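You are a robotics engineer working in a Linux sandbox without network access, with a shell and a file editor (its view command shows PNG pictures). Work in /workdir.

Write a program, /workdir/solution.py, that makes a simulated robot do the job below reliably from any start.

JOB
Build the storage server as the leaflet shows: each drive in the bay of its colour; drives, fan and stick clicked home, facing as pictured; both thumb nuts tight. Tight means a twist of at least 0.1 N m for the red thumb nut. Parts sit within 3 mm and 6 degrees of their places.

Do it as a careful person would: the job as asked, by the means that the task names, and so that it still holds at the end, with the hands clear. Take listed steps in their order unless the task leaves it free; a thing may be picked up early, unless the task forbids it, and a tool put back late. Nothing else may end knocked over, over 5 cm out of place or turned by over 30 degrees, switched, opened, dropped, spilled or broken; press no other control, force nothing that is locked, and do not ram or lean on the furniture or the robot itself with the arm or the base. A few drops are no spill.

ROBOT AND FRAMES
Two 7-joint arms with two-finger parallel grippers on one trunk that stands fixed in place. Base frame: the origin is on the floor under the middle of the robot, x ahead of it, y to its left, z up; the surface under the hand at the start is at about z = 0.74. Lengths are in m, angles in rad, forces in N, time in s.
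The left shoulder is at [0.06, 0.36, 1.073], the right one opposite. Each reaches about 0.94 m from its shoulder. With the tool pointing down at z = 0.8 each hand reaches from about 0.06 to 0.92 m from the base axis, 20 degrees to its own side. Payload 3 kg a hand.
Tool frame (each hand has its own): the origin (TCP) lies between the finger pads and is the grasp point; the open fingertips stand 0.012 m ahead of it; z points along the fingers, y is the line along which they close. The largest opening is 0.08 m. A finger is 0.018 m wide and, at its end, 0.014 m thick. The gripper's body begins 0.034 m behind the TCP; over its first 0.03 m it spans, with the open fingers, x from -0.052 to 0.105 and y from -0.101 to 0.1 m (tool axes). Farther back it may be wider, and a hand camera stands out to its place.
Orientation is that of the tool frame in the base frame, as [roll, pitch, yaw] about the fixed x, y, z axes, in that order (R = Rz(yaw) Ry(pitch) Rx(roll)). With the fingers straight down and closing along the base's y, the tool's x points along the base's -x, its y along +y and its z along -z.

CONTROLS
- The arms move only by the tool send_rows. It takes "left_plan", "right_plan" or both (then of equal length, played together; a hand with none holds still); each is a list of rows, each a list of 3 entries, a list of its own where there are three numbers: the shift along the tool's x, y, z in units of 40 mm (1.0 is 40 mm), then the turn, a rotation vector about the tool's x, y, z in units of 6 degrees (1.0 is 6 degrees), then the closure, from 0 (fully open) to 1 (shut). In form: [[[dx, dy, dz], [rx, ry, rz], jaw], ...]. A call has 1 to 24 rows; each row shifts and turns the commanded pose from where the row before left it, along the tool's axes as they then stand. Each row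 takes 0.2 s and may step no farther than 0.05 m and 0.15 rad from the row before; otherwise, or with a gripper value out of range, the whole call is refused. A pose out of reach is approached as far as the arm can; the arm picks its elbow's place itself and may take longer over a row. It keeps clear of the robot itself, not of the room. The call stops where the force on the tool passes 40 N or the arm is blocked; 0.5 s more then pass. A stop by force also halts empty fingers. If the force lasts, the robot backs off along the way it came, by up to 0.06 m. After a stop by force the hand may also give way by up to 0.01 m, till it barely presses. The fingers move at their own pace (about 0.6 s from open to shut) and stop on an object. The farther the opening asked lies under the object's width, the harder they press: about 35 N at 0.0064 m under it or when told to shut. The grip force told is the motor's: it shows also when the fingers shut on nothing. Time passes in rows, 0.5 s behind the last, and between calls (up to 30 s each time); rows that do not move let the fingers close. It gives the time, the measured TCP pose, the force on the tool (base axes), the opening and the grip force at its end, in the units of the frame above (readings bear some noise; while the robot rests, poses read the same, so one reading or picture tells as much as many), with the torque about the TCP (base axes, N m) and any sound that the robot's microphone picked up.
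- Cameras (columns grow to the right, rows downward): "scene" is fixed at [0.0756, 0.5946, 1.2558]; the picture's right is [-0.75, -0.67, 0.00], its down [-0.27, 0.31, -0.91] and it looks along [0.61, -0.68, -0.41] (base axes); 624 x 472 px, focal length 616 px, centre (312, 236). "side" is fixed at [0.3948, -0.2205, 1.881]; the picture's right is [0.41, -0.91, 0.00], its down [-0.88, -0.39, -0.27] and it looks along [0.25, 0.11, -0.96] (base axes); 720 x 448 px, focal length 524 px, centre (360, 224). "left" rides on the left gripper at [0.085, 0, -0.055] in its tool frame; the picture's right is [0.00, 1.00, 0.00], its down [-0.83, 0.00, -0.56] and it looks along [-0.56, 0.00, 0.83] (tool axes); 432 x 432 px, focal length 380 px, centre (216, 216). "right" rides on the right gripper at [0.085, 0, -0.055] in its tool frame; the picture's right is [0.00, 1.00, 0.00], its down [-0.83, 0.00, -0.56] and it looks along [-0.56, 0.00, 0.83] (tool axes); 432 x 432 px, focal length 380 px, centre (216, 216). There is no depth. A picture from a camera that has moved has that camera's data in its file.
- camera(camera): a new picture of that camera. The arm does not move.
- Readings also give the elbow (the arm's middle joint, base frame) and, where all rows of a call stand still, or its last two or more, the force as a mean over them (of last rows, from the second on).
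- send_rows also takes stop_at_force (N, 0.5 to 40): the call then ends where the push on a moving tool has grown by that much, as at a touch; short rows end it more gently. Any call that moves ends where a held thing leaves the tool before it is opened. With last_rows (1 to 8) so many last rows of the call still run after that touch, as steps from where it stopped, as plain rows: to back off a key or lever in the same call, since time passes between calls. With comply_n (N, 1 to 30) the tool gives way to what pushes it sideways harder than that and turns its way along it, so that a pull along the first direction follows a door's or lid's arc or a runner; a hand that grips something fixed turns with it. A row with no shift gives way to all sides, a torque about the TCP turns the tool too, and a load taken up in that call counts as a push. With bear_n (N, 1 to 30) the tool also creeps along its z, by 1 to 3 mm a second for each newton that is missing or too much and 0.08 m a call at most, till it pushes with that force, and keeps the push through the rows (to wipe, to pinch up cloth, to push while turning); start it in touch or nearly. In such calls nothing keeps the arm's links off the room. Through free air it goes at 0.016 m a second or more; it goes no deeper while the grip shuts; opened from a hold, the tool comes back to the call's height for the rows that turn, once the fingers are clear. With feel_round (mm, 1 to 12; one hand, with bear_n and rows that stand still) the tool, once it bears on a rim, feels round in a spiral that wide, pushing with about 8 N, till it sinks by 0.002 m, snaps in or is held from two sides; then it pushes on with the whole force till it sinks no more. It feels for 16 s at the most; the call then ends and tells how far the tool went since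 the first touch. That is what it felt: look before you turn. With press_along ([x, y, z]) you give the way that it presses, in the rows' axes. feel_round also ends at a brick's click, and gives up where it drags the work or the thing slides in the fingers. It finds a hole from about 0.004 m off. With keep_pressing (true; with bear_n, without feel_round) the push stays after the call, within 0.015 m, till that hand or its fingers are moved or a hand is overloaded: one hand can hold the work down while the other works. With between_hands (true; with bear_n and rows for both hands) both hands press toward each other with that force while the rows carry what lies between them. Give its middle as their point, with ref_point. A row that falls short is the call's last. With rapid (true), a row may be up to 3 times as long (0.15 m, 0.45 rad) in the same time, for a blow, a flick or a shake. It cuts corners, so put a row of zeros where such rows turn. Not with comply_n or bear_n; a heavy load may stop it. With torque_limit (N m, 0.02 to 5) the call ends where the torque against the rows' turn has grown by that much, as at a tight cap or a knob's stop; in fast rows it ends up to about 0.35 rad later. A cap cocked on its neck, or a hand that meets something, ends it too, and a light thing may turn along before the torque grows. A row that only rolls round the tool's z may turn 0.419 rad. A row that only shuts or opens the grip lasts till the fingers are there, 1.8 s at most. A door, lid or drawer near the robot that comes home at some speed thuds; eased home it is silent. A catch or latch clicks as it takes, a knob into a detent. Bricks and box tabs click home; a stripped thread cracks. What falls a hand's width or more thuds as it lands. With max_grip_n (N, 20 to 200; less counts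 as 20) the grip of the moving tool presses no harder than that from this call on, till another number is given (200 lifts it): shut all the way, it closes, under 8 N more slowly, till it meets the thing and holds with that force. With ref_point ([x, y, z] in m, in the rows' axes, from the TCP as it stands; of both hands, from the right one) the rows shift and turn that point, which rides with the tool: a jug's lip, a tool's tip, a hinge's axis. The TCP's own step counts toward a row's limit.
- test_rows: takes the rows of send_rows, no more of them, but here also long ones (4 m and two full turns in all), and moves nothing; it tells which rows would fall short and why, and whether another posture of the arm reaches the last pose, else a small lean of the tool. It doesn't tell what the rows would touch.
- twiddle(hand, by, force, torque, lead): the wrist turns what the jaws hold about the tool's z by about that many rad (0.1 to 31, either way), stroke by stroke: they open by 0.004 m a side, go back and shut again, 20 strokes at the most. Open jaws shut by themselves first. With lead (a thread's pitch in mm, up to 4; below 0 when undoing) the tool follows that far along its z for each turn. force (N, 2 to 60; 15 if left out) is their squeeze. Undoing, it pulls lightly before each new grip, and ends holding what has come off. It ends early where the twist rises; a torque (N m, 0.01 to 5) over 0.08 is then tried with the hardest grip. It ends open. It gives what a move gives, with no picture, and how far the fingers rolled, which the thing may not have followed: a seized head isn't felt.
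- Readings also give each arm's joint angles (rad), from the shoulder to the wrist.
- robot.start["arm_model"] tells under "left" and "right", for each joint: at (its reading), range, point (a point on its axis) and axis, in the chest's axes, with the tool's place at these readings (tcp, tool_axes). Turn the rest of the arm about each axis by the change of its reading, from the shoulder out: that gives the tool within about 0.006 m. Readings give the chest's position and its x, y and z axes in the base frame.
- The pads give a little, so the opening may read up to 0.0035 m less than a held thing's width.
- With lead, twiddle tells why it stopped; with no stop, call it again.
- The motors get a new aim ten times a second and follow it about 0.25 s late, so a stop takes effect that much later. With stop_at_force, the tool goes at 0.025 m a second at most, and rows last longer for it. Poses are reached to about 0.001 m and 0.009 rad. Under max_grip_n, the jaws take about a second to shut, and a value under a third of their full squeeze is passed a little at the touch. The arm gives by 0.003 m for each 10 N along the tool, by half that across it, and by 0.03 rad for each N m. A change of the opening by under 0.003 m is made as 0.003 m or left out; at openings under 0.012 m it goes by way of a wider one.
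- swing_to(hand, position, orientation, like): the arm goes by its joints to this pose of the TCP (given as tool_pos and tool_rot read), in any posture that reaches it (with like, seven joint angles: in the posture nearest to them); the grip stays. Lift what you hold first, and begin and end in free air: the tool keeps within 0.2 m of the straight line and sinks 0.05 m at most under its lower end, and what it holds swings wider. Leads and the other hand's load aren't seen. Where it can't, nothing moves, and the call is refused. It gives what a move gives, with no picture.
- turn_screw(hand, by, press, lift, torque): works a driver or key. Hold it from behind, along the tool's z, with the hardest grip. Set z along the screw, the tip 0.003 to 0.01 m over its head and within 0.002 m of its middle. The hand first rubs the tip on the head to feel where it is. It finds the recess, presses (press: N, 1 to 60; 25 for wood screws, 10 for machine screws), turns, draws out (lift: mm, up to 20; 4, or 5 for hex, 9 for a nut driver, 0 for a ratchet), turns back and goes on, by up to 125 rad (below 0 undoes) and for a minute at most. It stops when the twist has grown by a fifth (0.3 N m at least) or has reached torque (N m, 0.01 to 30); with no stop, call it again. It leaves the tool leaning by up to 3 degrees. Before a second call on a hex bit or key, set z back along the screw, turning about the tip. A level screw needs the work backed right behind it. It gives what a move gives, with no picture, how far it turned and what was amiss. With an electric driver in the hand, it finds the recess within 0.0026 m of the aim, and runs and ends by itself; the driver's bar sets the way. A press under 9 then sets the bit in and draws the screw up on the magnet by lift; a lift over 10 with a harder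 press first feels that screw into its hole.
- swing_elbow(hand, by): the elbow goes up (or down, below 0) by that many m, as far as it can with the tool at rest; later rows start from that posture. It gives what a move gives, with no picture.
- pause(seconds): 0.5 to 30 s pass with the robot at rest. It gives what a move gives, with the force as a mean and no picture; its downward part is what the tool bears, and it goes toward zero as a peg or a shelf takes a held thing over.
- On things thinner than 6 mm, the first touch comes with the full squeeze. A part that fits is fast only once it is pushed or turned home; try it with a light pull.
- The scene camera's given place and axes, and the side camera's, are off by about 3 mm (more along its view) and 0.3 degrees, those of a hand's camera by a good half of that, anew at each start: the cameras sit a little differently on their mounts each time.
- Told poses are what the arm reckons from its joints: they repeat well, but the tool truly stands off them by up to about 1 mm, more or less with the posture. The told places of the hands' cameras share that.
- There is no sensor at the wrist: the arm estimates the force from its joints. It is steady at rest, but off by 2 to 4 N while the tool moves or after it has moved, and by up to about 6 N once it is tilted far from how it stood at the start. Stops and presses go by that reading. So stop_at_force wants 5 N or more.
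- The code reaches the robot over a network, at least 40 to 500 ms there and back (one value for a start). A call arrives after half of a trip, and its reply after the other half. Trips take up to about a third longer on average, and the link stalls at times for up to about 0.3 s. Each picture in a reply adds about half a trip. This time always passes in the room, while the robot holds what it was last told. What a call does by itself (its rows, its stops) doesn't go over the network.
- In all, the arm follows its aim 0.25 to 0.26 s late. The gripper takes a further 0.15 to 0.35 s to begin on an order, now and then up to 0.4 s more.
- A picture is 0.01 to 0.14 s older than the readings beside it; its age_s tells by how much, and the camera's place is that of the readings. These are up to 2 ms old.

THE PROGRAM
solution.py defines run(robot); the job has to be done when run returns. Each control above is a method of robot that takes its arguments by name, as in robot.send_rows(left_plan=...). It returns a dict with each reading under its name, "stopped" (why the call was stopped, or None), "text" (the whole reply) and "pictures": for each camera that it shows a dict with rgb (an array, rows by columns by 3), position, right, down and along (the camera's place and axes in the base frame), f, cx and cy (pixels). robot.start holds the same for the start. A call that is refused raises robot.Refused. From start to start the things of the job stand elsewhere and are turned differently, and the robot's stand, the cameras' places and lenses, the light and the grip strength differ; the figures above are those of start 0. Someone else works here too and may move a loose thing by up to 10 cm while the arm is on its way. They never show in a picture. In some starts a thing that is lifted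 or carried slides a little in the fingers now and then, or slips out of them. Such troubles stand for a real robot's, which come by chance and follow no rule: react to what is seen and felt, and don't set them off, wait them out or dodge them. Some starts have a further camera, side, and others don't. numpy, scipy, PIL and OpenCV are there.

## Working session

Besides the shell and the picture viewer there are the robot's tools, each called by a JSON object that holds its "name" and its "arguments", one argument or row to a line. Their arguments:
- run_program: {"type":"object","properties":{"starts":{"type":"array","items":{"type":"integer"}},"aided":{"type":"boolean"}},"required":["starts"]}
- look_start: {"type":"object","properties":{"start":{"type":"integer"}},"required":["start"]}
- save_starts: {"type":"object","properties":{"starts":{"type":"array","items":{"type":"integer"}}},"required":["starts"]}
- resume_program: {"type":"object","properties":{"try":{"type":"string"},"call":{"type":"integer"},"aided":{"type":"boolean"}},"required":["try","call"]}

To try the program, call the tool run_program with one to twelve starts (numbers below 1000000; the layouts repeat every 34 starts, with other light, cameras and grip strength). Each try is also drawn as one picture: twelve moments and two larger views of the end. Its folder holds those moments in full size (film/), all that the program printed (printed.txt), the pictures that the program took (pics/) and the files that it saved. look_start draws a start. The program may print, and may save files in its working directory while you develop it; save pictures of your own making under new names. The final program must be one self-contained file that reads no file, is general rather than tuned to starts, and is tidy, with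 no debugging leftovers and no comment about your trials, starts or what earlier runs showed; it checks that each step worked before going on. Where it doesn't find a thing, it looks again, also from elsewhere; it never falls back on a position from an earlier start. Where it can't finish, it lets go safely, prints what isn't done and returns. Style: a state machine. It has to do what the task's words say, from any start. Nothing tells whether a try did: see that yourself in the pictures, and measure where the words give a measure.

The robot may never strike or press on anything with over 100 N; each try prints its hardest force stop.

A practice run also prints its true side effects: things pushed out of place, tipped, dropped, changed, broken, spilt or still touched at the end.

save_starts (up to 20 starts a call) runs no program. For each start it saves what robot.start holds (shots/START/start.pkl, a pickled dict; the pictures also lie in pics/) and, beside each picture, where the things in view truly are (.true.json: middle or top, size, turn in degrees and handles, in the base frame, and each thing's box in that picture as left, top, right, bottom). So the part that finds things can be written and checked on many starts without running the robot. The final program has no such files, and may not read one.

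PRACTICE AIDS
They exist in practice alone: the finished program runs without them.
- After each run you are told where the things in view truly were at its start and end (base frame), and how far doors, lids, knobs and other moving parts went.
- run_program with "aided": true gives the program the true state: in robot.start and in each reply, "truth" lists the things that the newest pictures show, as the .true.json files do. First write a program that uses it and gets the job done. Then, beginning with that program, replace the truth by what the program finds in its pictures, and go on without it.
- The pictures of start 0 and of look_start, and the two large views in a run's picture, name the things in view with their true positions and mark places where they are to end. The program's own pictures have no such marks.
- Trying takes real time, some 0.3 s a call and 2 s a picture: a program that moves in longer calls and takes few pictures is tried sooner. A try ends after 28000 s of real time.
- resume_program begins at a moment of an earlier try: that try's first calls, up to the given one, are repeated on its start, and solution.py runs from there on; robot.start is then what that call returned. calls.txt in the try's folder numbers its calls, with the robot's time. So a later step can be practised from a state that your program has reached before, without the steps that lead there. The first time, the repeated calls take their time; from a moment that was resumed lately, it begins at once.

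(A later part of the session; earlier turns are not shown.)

```bash
cd /workdir && wc -l src/*.py && cat src/a_geom.py src/b_arm.py
```

```text
  130 src/a_geom.py
  195 src/b_arm.py
  359 src/c_see.py
  157 src/d_shapes.py
  253 src/e_world.py
  269 src/f_plan.py
  434 src/g_job.py
   91 src/z_dev.py
 1888 total
import contextlib
import enum
import itertools
from collections import namedtuple

import cv2
import numpy as np
from scipy.spatial.transform import Rotation

MM = 0.001
DEG = np.pi / 180
UP = np.array([0.0, 0.0, 1.0])
BENCH_Z = 0.74
SIDES = ("left", "right")


# ---------------------------------------------------------------- geometry

def frame(position=(0, 0, 0), rotation=None):
    pose = np.eye(4)
    pose[:3, 3] = position
    if rotation is not None:
        pose[:3, :3] = rotation
    return pose


def shift(x=0.0, y=0.0, z=0.0):
    return frame((x, y, z))


def turn(x=0.0, y=0.0, z=0.0):
    """The pose turned by this rotation vector."""
    return frame(rotation=cv2.Rodrigues(np.array([x, y, z], float))[0])


def inverse(pose):
    return frame(-pose[:3, :3].T @ pose[:3, 3], pose[:3, :3].T)


def place(pose, points):
    return np.asarray(points) @ pose[:3, :3].T + pose[:3, 3]


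def unit(vectors):
    return vectors / (np.linalg.norm(vectors, axis=-1, keepdims=True) + 1e-12)


def rotation_vector(pose):
    return Rotation.from_matrix(pose[:3, :3]).as_rotvec()


def twist(step):
    return shift(*step[:3]) @ turn(*step[3:])


def untwist(pose):
    return np.r_[pose[:3, 3], rotation_vector(pose)]


def apart(a, b):
    """Distance and angle between two poses."""
    step = untwist(inverse(a) @ b)
    return np.linalg.norm(step[:3]), np.linalg.norm(step[3:])


def heading(pose):
    return np.arctan2(pose[1, 0], pose[0, 0])


def wrapped(angle):
    return (angle + np.pi) % (2 * np.pi) - np.pi


class Boxes:
    """Oriented boxes: centres, axes (as columns) and half sizes."""

    def __init__(self, centre=(), axes=(), half=()):
        self.centre = np.reshape(centre, (-1, 3))
        self.axes = np.reshape(axes, (-1, 3, 3))
        self.half = np.reshape(half, (-1, 3))

    @classmethod
    def spanning(cls, spans):
        """Boxes from their x, y and z spans in mm."""
        spans = np.reshape(spans, (-1, 3, 2)) * MM
        return cls(spans.mean(2), [np.eye(3)] * len(spans), np.ptp(spans, axis=2) / 2)

    @classmethod
    def joined(cls, groups):
        groups = [cls(), *groups]
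        return cls(*(np.concatenate([getattr(g, key) for g in groups]) for key in ("centre", "axes", "half")))

    def at(self, pose):
        return Boxes(place(pose, self.centre), pose[:3, :3] @ self.axes, self.half)

    def grown(self, by):
        return Boxes(self.centre, self.axes, np.maximum(self.half + by, 0.1 * MM))

    def corners(self):
        signs = np.array(list(itertools.product((-1, 1), repeat=3)))
        return self.centre[:, None] + np.einsum("bij,bkj->bki", self.axes, signs * self.half[:, None])

    def distance(self, points):
        """Distance from each point to the nearest box."""
        local = np.einsum("bji,pbj->pbi", self.axes, np.asarray(points)[:, None] - self.centre)
        return np.linalg.norm(np.maximum(np.abs(local) - self.half, 0), axis=2).min(1, initial=1.0)

    def hit(self, eye, rays):
        """After how many of its own lengths each ray from the eye meets a box."""
        start = np.float32(np.einsum("bji,bj->ib", self.axes, eye - self.centre))[..., None]
        slope = 1 / (np.float32(self.axes.transpose(2, 0, 1)) @ np.float32(rays.T) + 1e-12)
        middle, half = -start * slope, np.float32(self.half.T)[..., None] * np.abs(slope)
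        enter, leave = (middle - half).max(0), (middle + half).min(0)
        return np.where((enter < leave) & (leave > 0), enter, np.inf).min(0, initial=np.inf)

    def gap(self, other):
        """A lower bound of the distance to other boxes, by separating axes; below 0 they overlap."""
        offset = other.centre[None] - self.centre[:, None]
        radii = np.linalg.norm(self.half, axis=1)[:, None] + np.linalg.norm(other.half, axis=1)
        i, j = np.nonzero(np.linalg.norm(offset, axis=2) - radii < 0.05)
        if not len(i):
            return 0.05
        a, b = self.axes[i].transpose(0, 2, 1), other.axes[j].transpose(0, 2, 1)
        crossed = np.cross(a[:, :, None], b[:, None]).reshape(-1, 9, 3)
        ways = unit(np.concatenate([a, b, crossed, offset[i, j, None]], axis=1))
        reach = (np.abs(ways @ self.axes[i]) @ self.half[i, :, None]
                 + np.abs(ways @ other.axes[j]) @ other.half[j, :, None])
        gaps = (np.abs(ways @ offset[i, j, :, None]) - reach)[..., 0]
        gaps[np.linalg.norm(ways, axis=2) < 0.5] = -1
        return min(0.05, gaps.max(1).min())


# ---------------------------------------------------------------- the arms

class Trouble(Exception):
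    """A step did not work out."""


DOWN = turn(y=np.pi)
CAMERA = shift(0.085, 0, -0.055) @ frame(rotation=np.transpose([[0, 1, 0], [-0.8267, 0, -0.5627], [-0.5627, 0, 0.8267]]))
FULL_OPENING = 0.08
FINGERTIP = 0.012


def finger_boxes(opening):
    inner = opening / 2 / MM
    steps = ((9.3, 14.5, -6, 12), (9.5, 17.3, -9, -6), (10, 19.7, -13, -9), (10, 22.6, -18, -13), (10.5, 26.5, -34, -18))
    return Boxes.spanning([[(-half, half), (sign * inner, sign * (inner + thick)), (back, front)]
                           for sign in (-1, 1) for half, thick, back, front in steps])


PALM = Boxes.spanning([[(-22, 22), (-103, 103), (-50, -34)], [(-31, 31), (-103, 103), (-110, -50)],
                       [(-52, -30), (-16, 16), (-83, -45)], [(78, 108), (-16, 16), (-85, -48)],
                       [(30, 90), (-16, 16), (-100, -68)], [(-44, 44), (-44, 44), (-290, -110)]])


def rod(start, end, radius):
    along = unit(end - start)
    across = unit(np.cross(along, UP + 1e-3))
    axes = np.transpose([along, across, np.cross(along, across)])
    return Boxes((start + end) / 2, axes, [np.linalg.norm(end - start) / 2 + radius, radius, radius])


class Chain:
    """Kinematics of one arm, for many poses at once."""

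    def __init__(self, model, chest, side):
        self.rest = np.array(model["at"])
        self.low, self.high = np.transpose(model["range"]) + [[0.08], [-0.08]]
        self.low[3] = 0.75
        self.points = place(chest, model["point"])
        self.axes = unit(np.array(model["axis"])) @ chest[:3, :3].T
        self.tool = chest @ frame(model["tcp"], Rotation.from_matrix(np.transpose(model["tool_axes"])).as_matrix())
        self.sign = 1 if side == "right" else -1

    def forward(self, joints):
        """Tool poses, joint points and joint axes."""
        moved = np.tile(np.eye(4), (len(joints), 1, 1))
        points, axes = [], []
        for point, axis, angle in zip(self.points, self.axes, (joints - self.rest).T):
            points.append(moved[:, :3, :3] @ point + moved[:, :3, 3])
            axes.append(moved[:, :3, :3] @ axis)
            step = np.tile(np.eye(4), (len(joints), 1, 1))
            step[:, :3, :3] = Rotation.from_rotvec(angle[:, None] * axis).as_matrix()
            step[:, :3, 3] = point - step[:, :3, :3] @ point
            moved = moved @ step
        return moved @ self.tool, np.stack(points, 1), np.stack(axes, 1)

    def bearing(self, pose):
        wrist = place(pose, [0, 0, -0.207]) - self.points[0]
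        return np.arctan2(wrist[1], wrist[0])

    def split(self, pose):
        """Position, lean from straight down, and spin counted within the last joint's range."""
        axis = np.cross(-UP, pose[:3, 2])
        lean = unit(axis) * np.arctan2(np.linalg.norm(axis), -pose[2, 2])
        middle = self.bearing(pose) + self.sign * np.pi / 4
        spin = middle + wrapped(heading(turn(*-lean) @ pose @ DOWN) - middle)
        return np.r_[pose[:3, 3], lean[:2], spin]

    def between(self, start, goal, step):
        """Poses from start to goal, turning the way round that the wrist can."""
        a, b = self.split(start), self.split(goal)
        angle = np.linalg.norm(b[3:5] - a[3:5]) + abs(b[5] - a[5])
        count = int(max(np.linalg.norm(b[:3] - a[:3]) / step, angle / min(3.5 * step, 0.14))) + 1
        return [shift(*c[:3]) @ turn(*c[3:5]) @ turn(z=c[5]) @ DOWN for c in np.linspace(a, b, count + 1)[1:]]

    def solve(self, poses):
        """Joint angles with the elbow up, and a strain that is infinite for poses out of reach."""
        goals = np.array(poses)
        bearing = np.array([self.bearing(pose) for pose in poses])
        spin = np.array([self.split(pose)[5] for pose in poses])
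        joints = np.tile([0, 0.4, 0, 1.6, 0, 1.0, 0], (len(goals), 1))
        joints[:, 0], joints[:, 6] = self.sign * bearing, self.sign * (bearing - spin)
        for gain in [0.3] * 14 + [0.0] * 6:
            joints = np.clip(joints, self.low, self.high)
            tools, points, axes = self.forward(joints)
            error = np.c_[goals[:, :3, 3] - tools[:, :3, 3],
                          0.2 * Rotation.from_matrix(goals[:, :3, :3] @ tools[:, :3, :3].transpose(0, 2, 1)).as_rotvec()]
            slope = np.concatenate([np.cross(axes, tools[:, None, :3, 3] - points), 0.2 * axes], axis=2)
            pull = -gain * joints * [0, 0, 1, 0, 0.3, 0, 0]
            rest = error - np.einsum("njk,nj->nk", slope, pull)
            solved = np.linalg.solve(slope.transpose(0, 2, 1) @ slope + 2e-4 * np.eye(6), rest[..., None])
            joints = joints + np.clip(pull + (slope @ solved)[..., 0], -0.4, 0.4)
        room = np.minimum(joints - self.low, self.high - joints)
        strain = np.exp(-np.maximum(room, 0) / 0.25).sum(1)
        return joints, np.where(np.linalg.norm(error, axis=1) < 1.5 * MM, strain, np.inf)

    def links(self, joints):
        """Boxes round the upper arm, forearm and wrist, for each set of joint angles."""
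        tools, points, _ = self.forward(joints)
        return [Boxes.joined([rod(p[1], p[3], 0.065), rod(p[3], p[4], 0.055), rod(p[4], place(tool, [0, 0, -0.207]), 0.045)])
                for tool, p in zip(tools, points)]

    def wrist_gaps(self, joints, obstacles):
        """How far the wrist and the fork on its inner side stay from the obstacles."""
        _, points, axes = self.forward(joints)
        inward, back = self.sign * axes[:, 5], unit(points[:, 3] - points[:, 4])
        balls = ((-0.01, 0, 0.052), (0.04, 0, 0.052), (0.085, 0, 0.046), (0.08, 0.07, 0.046), (0.06, 0.13, 0.05), (0.01, 0.19, 0.06))
        return np.min([obstacles.distance(points[:, 4] + aside * inward + behind * back) - radius for aside, behind, radius in balls], 0)


class Link:
    """The robot and its newest readings."""

    def __init__(self, robot):
        self.robot = robot
        self.readings = dict(robot.start)
        self.clicked = False

    def call(self, control, **arguments):
        try:
            reply = getattr(self.robot, control)(**arguments)
        except self.robot.Refused as refusal:
            raise Trouble(f"{control} was refused: {refusal}") from refusal
        self.readings.update(reply)
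        self.clicked |= "snap" in reply["text"]
        return reply


class Arm:
    """One arm: its readings, its room in space and its plain moves."""

    def __init__(self, link, side):
        self.link, self.side = link, side
        start = link.readings
        chest = frame(start["chest position"], np.transpose(start["chest axes"]))
        self.chain = Chain(start["arm_model"][side], chest, side)
        self.opening = min(self.gap, FULL_OPENING)
        self.camera_offset = None
        self.exact = None
        self.width = 0.0

    def reading(self, name):
        return np.array(self.link.readings[f"{self.side}_{name}"], float)

    @property
    def pose(self):
        """The tool's pose: as the newest picture tells it, which is the finer measure, until the arm moves."""
        if self.exact is not None:
            return self.exact
        return frame(self.reading("tool_pos"), Rotation.from_euler("xyz", self.reading("tool_rot")).as_matrix())

    @property
    def gap(self):
        return float(self.reading("finger_gap"))

    @property
    def empty(self):
        """Whether the jaws have shut farther than the thing that they held would let them."""
        return self.gap < max(self.width - 4 * MM, 0.4 * self.width)

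    def hand(self, opening=None):
        """Boxes round the hand, in the tool frame."""
        return Boxes.joined([PALM, finger_boxes(self.gap if opening is None else opening)])

    def body(self):
        return Boxes.joined([self.hand().at(self.pose), *self.chain.links(self.reading("joint angles")[None])])

    def send(self, steps, **options):
        """Sends steps given in the tool frame, and returns the reply."""
        closure = float(np.clip(1 - self.opening / FULL_OPENING, 0, 1))
        rows = [[(step[:3] / 0.04).tolist(), (step[3:] / (6 * DEG)).tolist(), closure] for step in map(untwist, steps)]
        self.exact = None
        return self.link.call("send_rows", **{f"{self.side}_plan": rows}, **options)

    def follow(self, poses, **options):
        """Runs through the poses, and returns why it was stopped, if it was."""
        steps = [inverse(a) @ b for a, b in zip([self.pose, *poses], poses)]
        for first in range(0, len(steps), 24):
            stopped = self.send(steps[first:first + 24], **options)["stopped"]
            if stopped:
                return stopped
            if apart(self.pose, poses[:first + 24][-1])[0] > 0.02:
                return "out of reach"
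        return None

    def creep(self, corners, force):
        """Goes slowly from corner to corner, and stops where the push grows by this force."""
        corners = [self.pose, *corners]
        return self.follow([pose for a, b in zip(corners, corners[1:]) for pose in self.chain.between(a, b, 2 * MM) + [b]], stop_at_force=force)

    def set_opening(self, opening, **options):
        self.opening = opening
        return self.send([np.eye(4)] * 2, **options)
```

```bash
cd /workdir && cat src/c_see.py
```

```text
# ---------------------------------------------------------------- seeing

HUES = {"red": (0, 11), "orange": (24, 11), "yellow": (48, 13), "green": (138, 35), "blue": (214, 22), "purple": (264, 22)}
COLOURS = (*HUES, "dark", "grey", "light", "beige", "any")
RANDOM = np.random.default_rng(0)


def soft(value):
    return 0.5 + 0.5 * np.tanh(value)


def sample(image, pixels):
    """The image's values at these pixel places, of any leading shape."""
    flat = np.float32(pixels).reshape(-1, 2)
    grid = np.resize(flat, (len(flat) // 1024 + 1, 1024, 2))
    values = cv2.remap(image, grid, None, cv2.INTER_LINEAR, borderMode=cv2.BORDER_REPLICATE)
    return values.reshape(-1, *image.shape[2:])[:len(flat)].reshape(*pixels.shape[:-1], *image.shape[2:])


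def camera_pose(picture):
    axes = np.transpose([picture["right"], picture["down"], picture["along"]])
    return frame(picture["position"], Rotation.from_matrix(axes).as_matrix())


class View:
    """A picture with its camera, its colour maps, its gradients and what blocks its sight."""

    def __init__(self, picture, camera, blockers):
        self.camera, self.focal = camera, picture["f"]
        self.centre = np.array([picture["cx"], picture["cy"]]) - 0.5
        self.blockers = blockers
        rgb = cv2.GaussianBlur(np.float32(picture["rgb"]), (0, 0), 0.7) + 4
        self.size = np.array(rgb.shape[1::-1])
        plain = rgb[(np.ptp(rgb, axis=2) < 0.3 * rgb.max(2)) & (rgb.max(2) >= np.percentile(rgb.max(2), 35))]
        if len(plain):
            rgb /= np.median(plain / plain.mean(1, keepdims=True), axis=0) * np.median(plain)
        self.colours = self.colour_maps(rgb)
        self.root = np.sqrt(rgb)
        self.slopes = [cv2.Scharr(self.root, -1, *order, scale=1 / 32) for order in ((1, 0), (0, 1))]

    @property
    def eye(self):
        return self.camera[:3, 3]

    @staticmethod
    def colour_maps(rgb):
        hue, saturation, value = cv2.split(cv2.cvtColor(rgb, cv2.COLOR_RGB2HSV))
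        vivid = soft((saturation - 0.33) / 0.07) * soft((value - 0.22) / 0.06)
        maps = [vivid * soft((width - np.abs((hue - middle + 180) % 360 - 180)) / 4) for middle, width in HUES.values()]
        dark, grey = soft((0.6 - value) / 0.12), soft((0.76 - value) / 0.06)
        red, green, blue = cv2.split(cv2.GaussianBlur(rgb, (0, 0), 1.0))
        warm, light = soft(((red + green) / (2 * blue) - 1.045) / 0.035), (1 - vivid) * (1 - dark)
        return np.dstack([*maps, (1 - vivid) * dark, (1 - vivid) * grey, light, light * warm, np.ones_like(dark)])

    def project(self, points):
        local = (points - self.eye) @ self.camera[:3, :3]
        depth = np.maximum(local[..., 2], 1e-3)
        return self.centre + self.focal * local[..., :2] / depth[..., None], depth

    def rays(self, pixels):
        return np.c_[(pixels - self.centre) / self.focal, np.ones(len(pixels))] @ self.camera[:3, :3].T

    def frames(self, pixels, margin=3):
        return ((pixels > margin) & (pixels < self.size - 1 - margin)).all(-1)

    def colour_at(self, pixels, colours):
        column, row = np.moveaxis(np.clip(np.rint(pixels), 0, self.size - 1).astype(int), -1, 0)
        return self.colours[row, column, colours]

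    def open_depth(self, others):
        """How far the sight is free, for every fourth pixel."""
        columns, rows = np.meshgrid(*(np.arange(0, size + 4, 4) for size in self.size))
        rays = self.rays(np.c_[columns.ravel(), rows.ravel()])
        return Boxes.joined([self.blockers, others.grown(3 * MM)]).hit(self.eye, rays).reshape(rows.shape)

    def reaches(self, pixels, depth, free):
        """Which places lie in the picture, within its free depth."""
        column, row = np.moveaxis(np.rint(np.clip(pixels, 0, self.size) / 4).astype(int), -1, 0)
        return self.frames(pixels) & (free[row, column] > depth - 2 * MM)

    def shows(self, points, normals, blockers):
        """Which surface points lie in the picture, face the camera and are not hidden."""
        shown = self.frames(self.project(points)[0]) & ((unit(self.eye - points) * normals).sum(1) > 0.06)
        shown[shown] = Boxes.joined([self.blockers, blockers]).hit(self.eye, points[shown] - self.eye) > 1
        return shown


class Shape:
    """A thing's model in its own frame, built from parts given in mm."""

    def __init__(self, colour="any", lean=0.15 * DEG):
        self.colour, self.lean = colour, lean
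        self.solid, self.opaque = Boxes(), Boxes()
        self.edges, self.spots = np.zeros((0, 11)), np.zeros((0, 7))

    def middle(self, pose):
        """A level frame in the middle of the thing."""
        corners = self.solid.corners().reshape(-1, 3)
        return frame(place(pose, (corners.min(0) + corners.max(0)) / 2))

    def doubt(self, distance):
        """The spread for a thing at rest whose place is known to about this distance."""
        size = np.linalg.norm(self.solid.corners()[..., :2], axis=2).max()
        return [distance, distance, min(0.02 * size, 1.2 * MM) + self.lean * size, self.lean, self.lean, min(distance / size, 0.2)]

    def upper_spots(self, pose):
        """A choice of the coloured spots that do not face down in this pose, in the base frame."""
        spots = np.c_[place(pose, self.spots[:, :3]), self.spots[:, 3:6] @ pose[:3, :3].T, self.spots[:, 6]]
        spots = spots[(spots[:, 5] > -0.1) & (self.opaque.distance(self.spots[:, :3]) > 0)]
        kinds = [spots[spots[:, 6] == kind] for kind in np.unique(spots[:, 6])]
        return np.concatenate([kind[np.argsort(np.arange(len(kind)) * 0.618 % 1 - 0.6 * kind[:, 5])[:30]]
                               for kind in kinds if len(kinds) == 1 or COLOURS[int(kind[0, 6])] != "any"])

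    def add_edges(self, points, tangents, normal, colour, girth=0.0):
        """Edge points whose colour lies to the left of the tangent, seen from outside."""
        ways = [np.broadcast_to(way, points.shape) for way in (tangents, normal)]
        rest = np.tile([COLOURS.index(colour), girth * MM], (len(points), 1))
        self.edges = np.r_[self.edges, np.hstack([points * MM, *ways, rest])]

    def add_spots(self, points, normal, colour):
        self.spots = np.r_[self.spots, np.c_[points * MM, np.tile([*normal, COLOURS.index(colour)], (len(points), 1))]]

    def line(self, start, end, normal, colour, girth=0.0, trim=0.5):
        way = np.subtract(end, start, dtype=float)
        length = np.linalg.norm(way)
        if length > 2 * trim + 2:
            count = int(1.3 * np.sqrt(length)) + 1
            along = trim + (np.arange(count) + 0.5) / count * (length - 2 * trim)
            self.add_edges(start + along[:, None] * way / length, way / length, normal, colour, girth)

    def quad(self, corners, normal, colour, trim=0.5):
        corners = np.array(corners, float)
        if np.cross(corners[1] - corners[0], corners[3] - corners[0]) @ normal < 0:
            corners = corners[::-1]
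        for start, end in zip(corners, np.roll(corners, -1, 0)):
            self.line(start, end, normal, colour, trim=trim)
        a, b = corners[1] - corners[0], corners[3] - corners[0]
        counts = [int(np.sqrt(np.linalg.norm(side)) / 1.8) + 1 for side in (a, b)]
        self.add_spots(np.array([corners[0] + (i + 0.5) / counts[0] * a + (j + 0.5) / counts[1] * b
                                 for i, j in np.ndindex(*counts)]), normal, colour)

    def face(self, spans, axis, sign, colour, trim=0.5):
        """The face of the box with these spans that looks along an axis."""
        u, v = (axis + 1) % 3, (axis + 2) % 3
        corners = np.full((4, 3), float(spans[axis][int(sign > 0)]))
        corners[:, u], corners[:, v] = np.take(spans[u], [0, 1, 1, 0]), np.take(spans[v], [0, 0, 1, 1])
        self.quad(corners, sign * np.eye(3)[axis], colour, trim)

    def block(self, spans, inset=0.0):
        """Room that the thing takes; less the inset, it also hides what lies behind."""
        self.solid = Boxes.joined([self.solid, Boxes.spanning(spans)])
        if inset is not None:
            self.opaque = Boxes.joined([self.opaque, Boxes.spanning(spans).grown(-(0.1 + np.array(inset)) * MM)])

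    def box(self, x, y, z, colour, trim=0.5, bevel=0.0, clear=False):
        self.block((x, y, z), None if clear else bevel * 0.7)
        outer = np.array([x, y, z], float)
        inner = outer + [bevel, -bevel]
        for axis, sign in itertools.product(range(3), (-1, 1)):
            self.face(np.where(np.arange(3)[:, None] == axis, outer, inner), axis, sign, colour, trim)
        for axis, signs in itertools.product(range(3) if bevel else (), itertools.product((-1, 1), repeat=2)):
            a, b = (sign * np.eye(3)[(axis + k) % 3] for k, sign in zip((1, 2), signs))
            middle, half = inner.mean(1), np.ptp(inner, axis=1) / 2
            ends = [middle + (a + b + sign * np.eye(3)[axis]) * half for sign in (-1, 1)]
            self.quad([ends[0] + bevel * a, ends[1] + bevel * a, ends[1] + bevel * b, ends[0] + bevel * b], unit(a + b), colour)

    def pocket(self, x, y, half, z, wall, colour, mouth):
        """A walled slot round the place x, y."""
        self.box((x - half[0], x + half[0]), (y - half[1], y + half[1]), z, colour)
        self.face([(x - half[0] + wall, x + half[0] - wall), (y - half[1] + wall, y + half[1] - wall), z], 2, 1, mouth)

    def disc(self, centre, radius, colour, axis=2, sign=1, rim=False):
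        normal, u = sign * np.eye(3)[axis], np.eye(3)[(axis + 1) % 3]
        angles = np.linspace(0, 2 * np.pi, 4 * int(1.6 * np.sqrt(radius)) + 4, endpoint=False)[:, None]
        outward = np.cos(angles) * u + np.sin(angles) * np.cross(normal, u)
        self.add_edges(centre + radius * outward, np.cross(normal, outward), normal, colour)
        self.add_spots(centre + 0.55 * radius * outward[::2], normal, colour)
        if rim:
            self.add_edges(centre + radius * outward, np.cross(outward, normal), outward, colour)

    def cylinder(self, x, y, z, radius, colour):
        self.block(((x - radius, x + radius), (y - radius, y + radius), z), (0.32 * radius, 0.32 * radius, 0))
        for sign in (-1, 1):
            self.disc((x, y, z[sign > 0]), radius, colour, sign=sign, rim=sign < 0)
            self.line((x, y, z[sign > 0]), (x, y, z[sign < 0]), (0, 0, 0), colour, girth=radius)


def edge_evidence(shape, pose, view, others, about, spread):
    """For each edge point in sight: how it moves across itself with the pose, and the picture's edges near it."""
    edges = shape.edges
    points, tangents, normals = place(pose, edges[:, :3]), edges[:, 3:6] @ pose[:3, :3].T, edges[:, 6:9] @ pose[:3, :3].T
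    to_eye = unit(view.eye - points)
    normals = np.where(edges[:, 10:] > 0, to_eye, normals)
    points = points + edges[:, 10:] * unit(np.cross(tangents, to_eye))
    shown = view.shows(points, normals, Boxes.joined([others, shape.opaque.at(pose)]))
    shown &= np.linalg.norm(np.cross(tangents, to_eye), axis=1) > 0.15
    points, tangents, colours = points[shown], tangents[shown], edges[shown, 9].astype(int)
    pixels, depth = view.project(points)
    along = unit(view.project(points + MM * tangents)[0] - pixels)
    outward = np.c_[-along[:, 1], along[:, 0]]
    gradient = np.c_[view.focal * outward, -(outward * (pixels - view.centre)).sum(1)] / depth[:, None]
    gradient = gradient @ view.camera[:3, :3].T @ about[:3, :3]
    moves = np.c_[gradient, np.cross(place(inverse(about), points), gradient)] * spread
    reach = int(np.clip(2.5 * np.linalg.norm(moves, axis=1).max(initial=0), 5, 60))
    offsets = np.arange(-reach, reach + 0.1, 0.5)
    line = pixels[:, None] + offsets[:, None] * outward[:, None]
    du, dv = (sum(sample(slope, line + side * along[:, None]) for side in (-1.5, 0, 1.5)) / 3 for slope in view.slopes)
    across = np.linalg.norm(du * outward[:, None, :1] + dv * outward[:, None, 1:], axis=2)
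    aslant = np.linalg.norm(du * along[:, None, :1] + dv * along[:, None, 1:], axis=2)
    before, here, after = across[:, :-2], across[:, 1:-1], across[:, 2:]
    clear = np.maximum(here - 1.5 * aslant[:, 1:-1], 0) ** 2
    inside = view.colour_at(line[:, 1:-1] - 1.8 * outward[:, None], colours[:, None])
    weights = clear / (clear + 0.02 ** 2) * (0.2 + 0.8 * inside) * (here > before) * (here >= after) * view.frames(line[:, 1:-1], 1)
    places = offsets[1:-1] + 0.25 * np.clip((after - before) / (2 * here - before - after + 1e-9), -1, 1)
    best = np.argsort(-weights * np.exp(-(offsets[1:-1] / reach) ** 2), axis=1)[:, :6]
    return moves, np.take_along_axis(places, best, 1), np.take_along_axis(weights, best, 1)


def anneal(score, width, rounds, count):
    """The best of ever narrower random trials of six unit-spread numbers."""
    elite = np.zeros((1, 6))
    for _ in range(rounds):
        trials = np.r_[elite, elite[RANDOM.integers(len(elite), size=count)] + width * RANDOM.normal(size=(count, 6))]
        elite = trials[np.argsort(-score(trials, width))[:count // 16]]
        width *= 0.62
    return elite[0]


def fit(shape, pose, views, others, about, spread):
    """Lays the model's edges on those in the pictures. The pose may err by spread in the frame about.

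    Returns the pose and the share of the edges that were found."""
    spread, total = np.array(spread), np.zeros(6)
    result, share = pose, 0.0
    for width, rounds in ((1.0, 7), (0.25, 4), (0.05, 0)):
        evidence = [edge_evidence(shape, result, view, others, about, spread) for view in views]
        moves, places, weights = (np.float32(np.concatenate(part)) for part in zip(*evidence))
        if len(moves) < 8:
            return pose, 0.0
        lever = np.linalg.norm(moves, axis=1)
        firmness = 0.004 * len(moves)

        def score(trials, width):
            misses = (np.float32(trials) @ moves.T)[:, None] - places.T
            blur = np.maximum(0.4 * width * lever, 0.9)
            return (weights.T / (1 + (misses / blur) ** 2)).max(1).sum(1) - firmness * ((total + trials) ** 2).sum(1)

        step = anneal(score, width, rounds, 400)
        for _ in range(8):
            misses = places - (moves @ step)[:, None]
            pull = weights * np.exp(-misses ** 2 / 1.6)
            pull *= pull / (pull.sum(1, keepdims=True) + 1e-9)
            step += np.linalg.solve((moves.T * pull.sum(1)) @ moves + firmness * np.eye(6),
                                    moves.T @ (pull * misses).sum(1) - firmness * (total + step))
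        share = float((weights * np.exp(-misses ** 2 / 3)).max(1).mean())
        total += step
        result = about @ twist(total * spread) @ inverse(about) @ pose
    return result, share


def colour_match(spots, turns, places, views, depths, expected=False):
    """How well the pictures bear out a thing's colours, for many poses given by their turns and places.

    Unless the thing is expected there, a colour that is out of sight counts against it."""
    points = spots[:, :3] @ turns.transpose(0, 2, 1) + places[:, None]
    normals = spots[:, 3:6] @ turns.transpose(0, 2, 1)
    colours = spots[:, 6].astype(int)
    agree, seen = np.zeros((2, *points.shape[:2]))
    for view, free in zip(views, depths):
        pixels, depth = view.project(points)
        weight = np.clip(3 * (unit(view.eye - points) * normals).sum(2), 0, 1) * view.reaches(pixels, depth, free)
        agree += weight * view.colour_at(pixels, colours)
        seen += weight
    kinds = colours[:, None] == np.unique(colours)
    in_sight = np.minimum(seen, 1) @ kinds / kinds.sum(0)
    borne, trust = (agree @ kinds) / (seen @ kinds + 1e-6), in_sight / (in_sight + 0.15) + 1e-6
    if expected:
        return np.exp(np.average(np.log(0.05 + borne), 1, trust)) * trust.max(1)
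    return np.exp(np.log(0.05 + borne * trust).mean(1))


def colour_guesses(shape, rest, views, others, depths):
    """Poses, lying in the way rest, that put the thing's colours where the pictures show them."""
    spots = shape.upper_spots(rest)
    colour = COLOURS.index(shape.colour)
    anchors = spots[spots[:, 6] == colour]
    anchors = anchors[anchors[:, 5] >= anchors[:, 5].max() - 0.5]

    def match(trials):
        turns = Rotation.from_rotvec(trials[:, 2:] * UP).as_matrix()
        taken = others.distance(np.c_[trials[:, :2], np.full(len(trials), BENCH_Z + 2 * MM)]) == 0
        return colour_match(spots, turns, np.c_[trials[:, :2], np.zeros(len(trials))], views, depths) * (1 - 0.2 * taken)

    seeds = [np.array([[0.7, 0, 0]])]
    for view, free in zip(views, depths):
        pixels = np.argwhere(view.colours[..., colour] > 0.7)[:, ::-1]
        if len(pixels):
            pixels = pixels[RANDOM.integers(len(pixels), size=4000)]
            rays, anchor = view.rays(pixels), anchors[RANDOM.integers(len(anchors), size=len(pixels))]
            depth = (anchor[:, 2] - view.eye[2]) / rays[:, 2]
            yaw = RANDOM.uniform(-np.pi, np.pi, len(pixels))
            offset = (anchor[:, 0] + 1j * anchor[:, 1]) * np.exp(1j * yaw)
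            trials = np.c_[view.eye[:2] + depth[:, None] * rays[:, :2] - np.c_[offset.real, offset.imag], yaw]
            seeds.append(trials[(depth > 0) & view.reaches(pixels, depth, free)][:1200])
    seeds = np.concatenate(seeds)
    seeds = seeds[np.argsort(-match(seeds))]
    size = np.linalg.norm(spots[:, :2], axis=1).max()
    scale = np.array([0.12 * size + 2 * MM] * 2 + [0.5])
    guesses = []
    while len(seeds) and len(guesses) < 4:
        seed = seeds[0]
        best = seed + scale * anneal(lambda trials, _: match(seed + scale * trials[:, :3]), 1.0, 7, 200)[:3]
        guesses.append(shift(*best[:2]) @ turn(z=best[2]) @ rest)
        seeds = seeds[np.linalg.norm(seeds[:, :2] - seed[:2], axis=1) > 0.6 * size + 5 * MM]
    return guesses


def outline_guesses(shape, yaws, views, depths):
    """Poses that put the thing's lowest edges on straight lines of the bench top as seen from above."""
    cell = 2.5 * MM
    grid = np.stack(np.meshgrid(np.arange(0.35, 1.2, cell), np.arange(-0.85, 0.7, cell), [BENCH_Z + 2 * MM], indexing="ij"), -1)[:, :, 0]
    lines, seen = 0j, 1e-3
    for view, free in zip(views, depths):
        pixels, depth = view.project(grid)
        above = sample(view.root, pixels)
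        slope = cv2.Scharr(above, -1, 0, 1, scale=1 / 32) + 1j * cv2.Scharr(above, -1, 1, 0, scale=1 / 32)
        shown = view.reaches(pixels, depth, free)
        lines, seen = lines + shown * (slope ** 2).sum(2) / ((np.abs(slope) ** 2).sum(2) + 0.01 ** 2), seen + shown
    lines = lines / seen
    edges = shape.edges[(np.abs(shape.edges[:, 2]) < 5 * MM) & (np.abs(shape.edges[:, 5]) < 0.1)]
    points, tangents = edges[:, 0] + 1j * edges[:, 1], edges[:, 3] + 1j * edges[:, 4]
    reach = int(np.abs(points).max() / cell) + 1
    scores = []
    for yaw in yaws:
        cells = np.rint(points * np.exp(1j * yaw) / cell) + reach * (1 + 1j)
        pattern = np.zeros((2 * reach + 1,) * 2, complex)
        np.add.at(pattern, (cells.real.astype(int), cells.imag.astype(int)), -(tangents * np.exp(1j * yaw)) ** 2)
        scores.append(sum(cv2.filter2D(np.float32(part(lines)), -1, np.float32(part(pattern)), borderType=cv2.BORDER_CONSTANT)
                          for part in (np.real, np.imag)))
    best, which = np.max(scores, 0), np.argmax(scores, 0)
    peaks = np.argwhere(best == cv2.dilate(best, np.ones((15, 15))))
    peaks = sorted(map(tuple, peaks), key=lambda peak: -best[peak])[:5]
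    return [shift(*grid[peak][:2], BENCH_Z) @ turn(z=yaws[which[peak]]) for peak in peaks]


def best_fit(shape, guesses, views, others, depths, expected):
    """Fits the likeliest guesses. Returns the best pose and its mark from 0 to 1."""
    def likeness(pose):
        return colour_match(shape.upper_spots(pose), np.eye(3)[None], np.zeros((1, 3)), views, depths, expected)[0]

    ranked = sorted(((likeness(pose), pose) for pose in guesses), key=lambda guess: -guess[0])
    results = [(None, 0.0)]
    for value, pose in ranked[:5]:
        if value > 0.8 * ranked[0][0]:
            pose, share = fit(shape, pose, views, others, shape.middle(pose), shape.doubt(5 * MM))
            results.append((pose, float(np.sqrt(likeness(pose) * share))))
    return max(results, key=lambda result: result[1])
```

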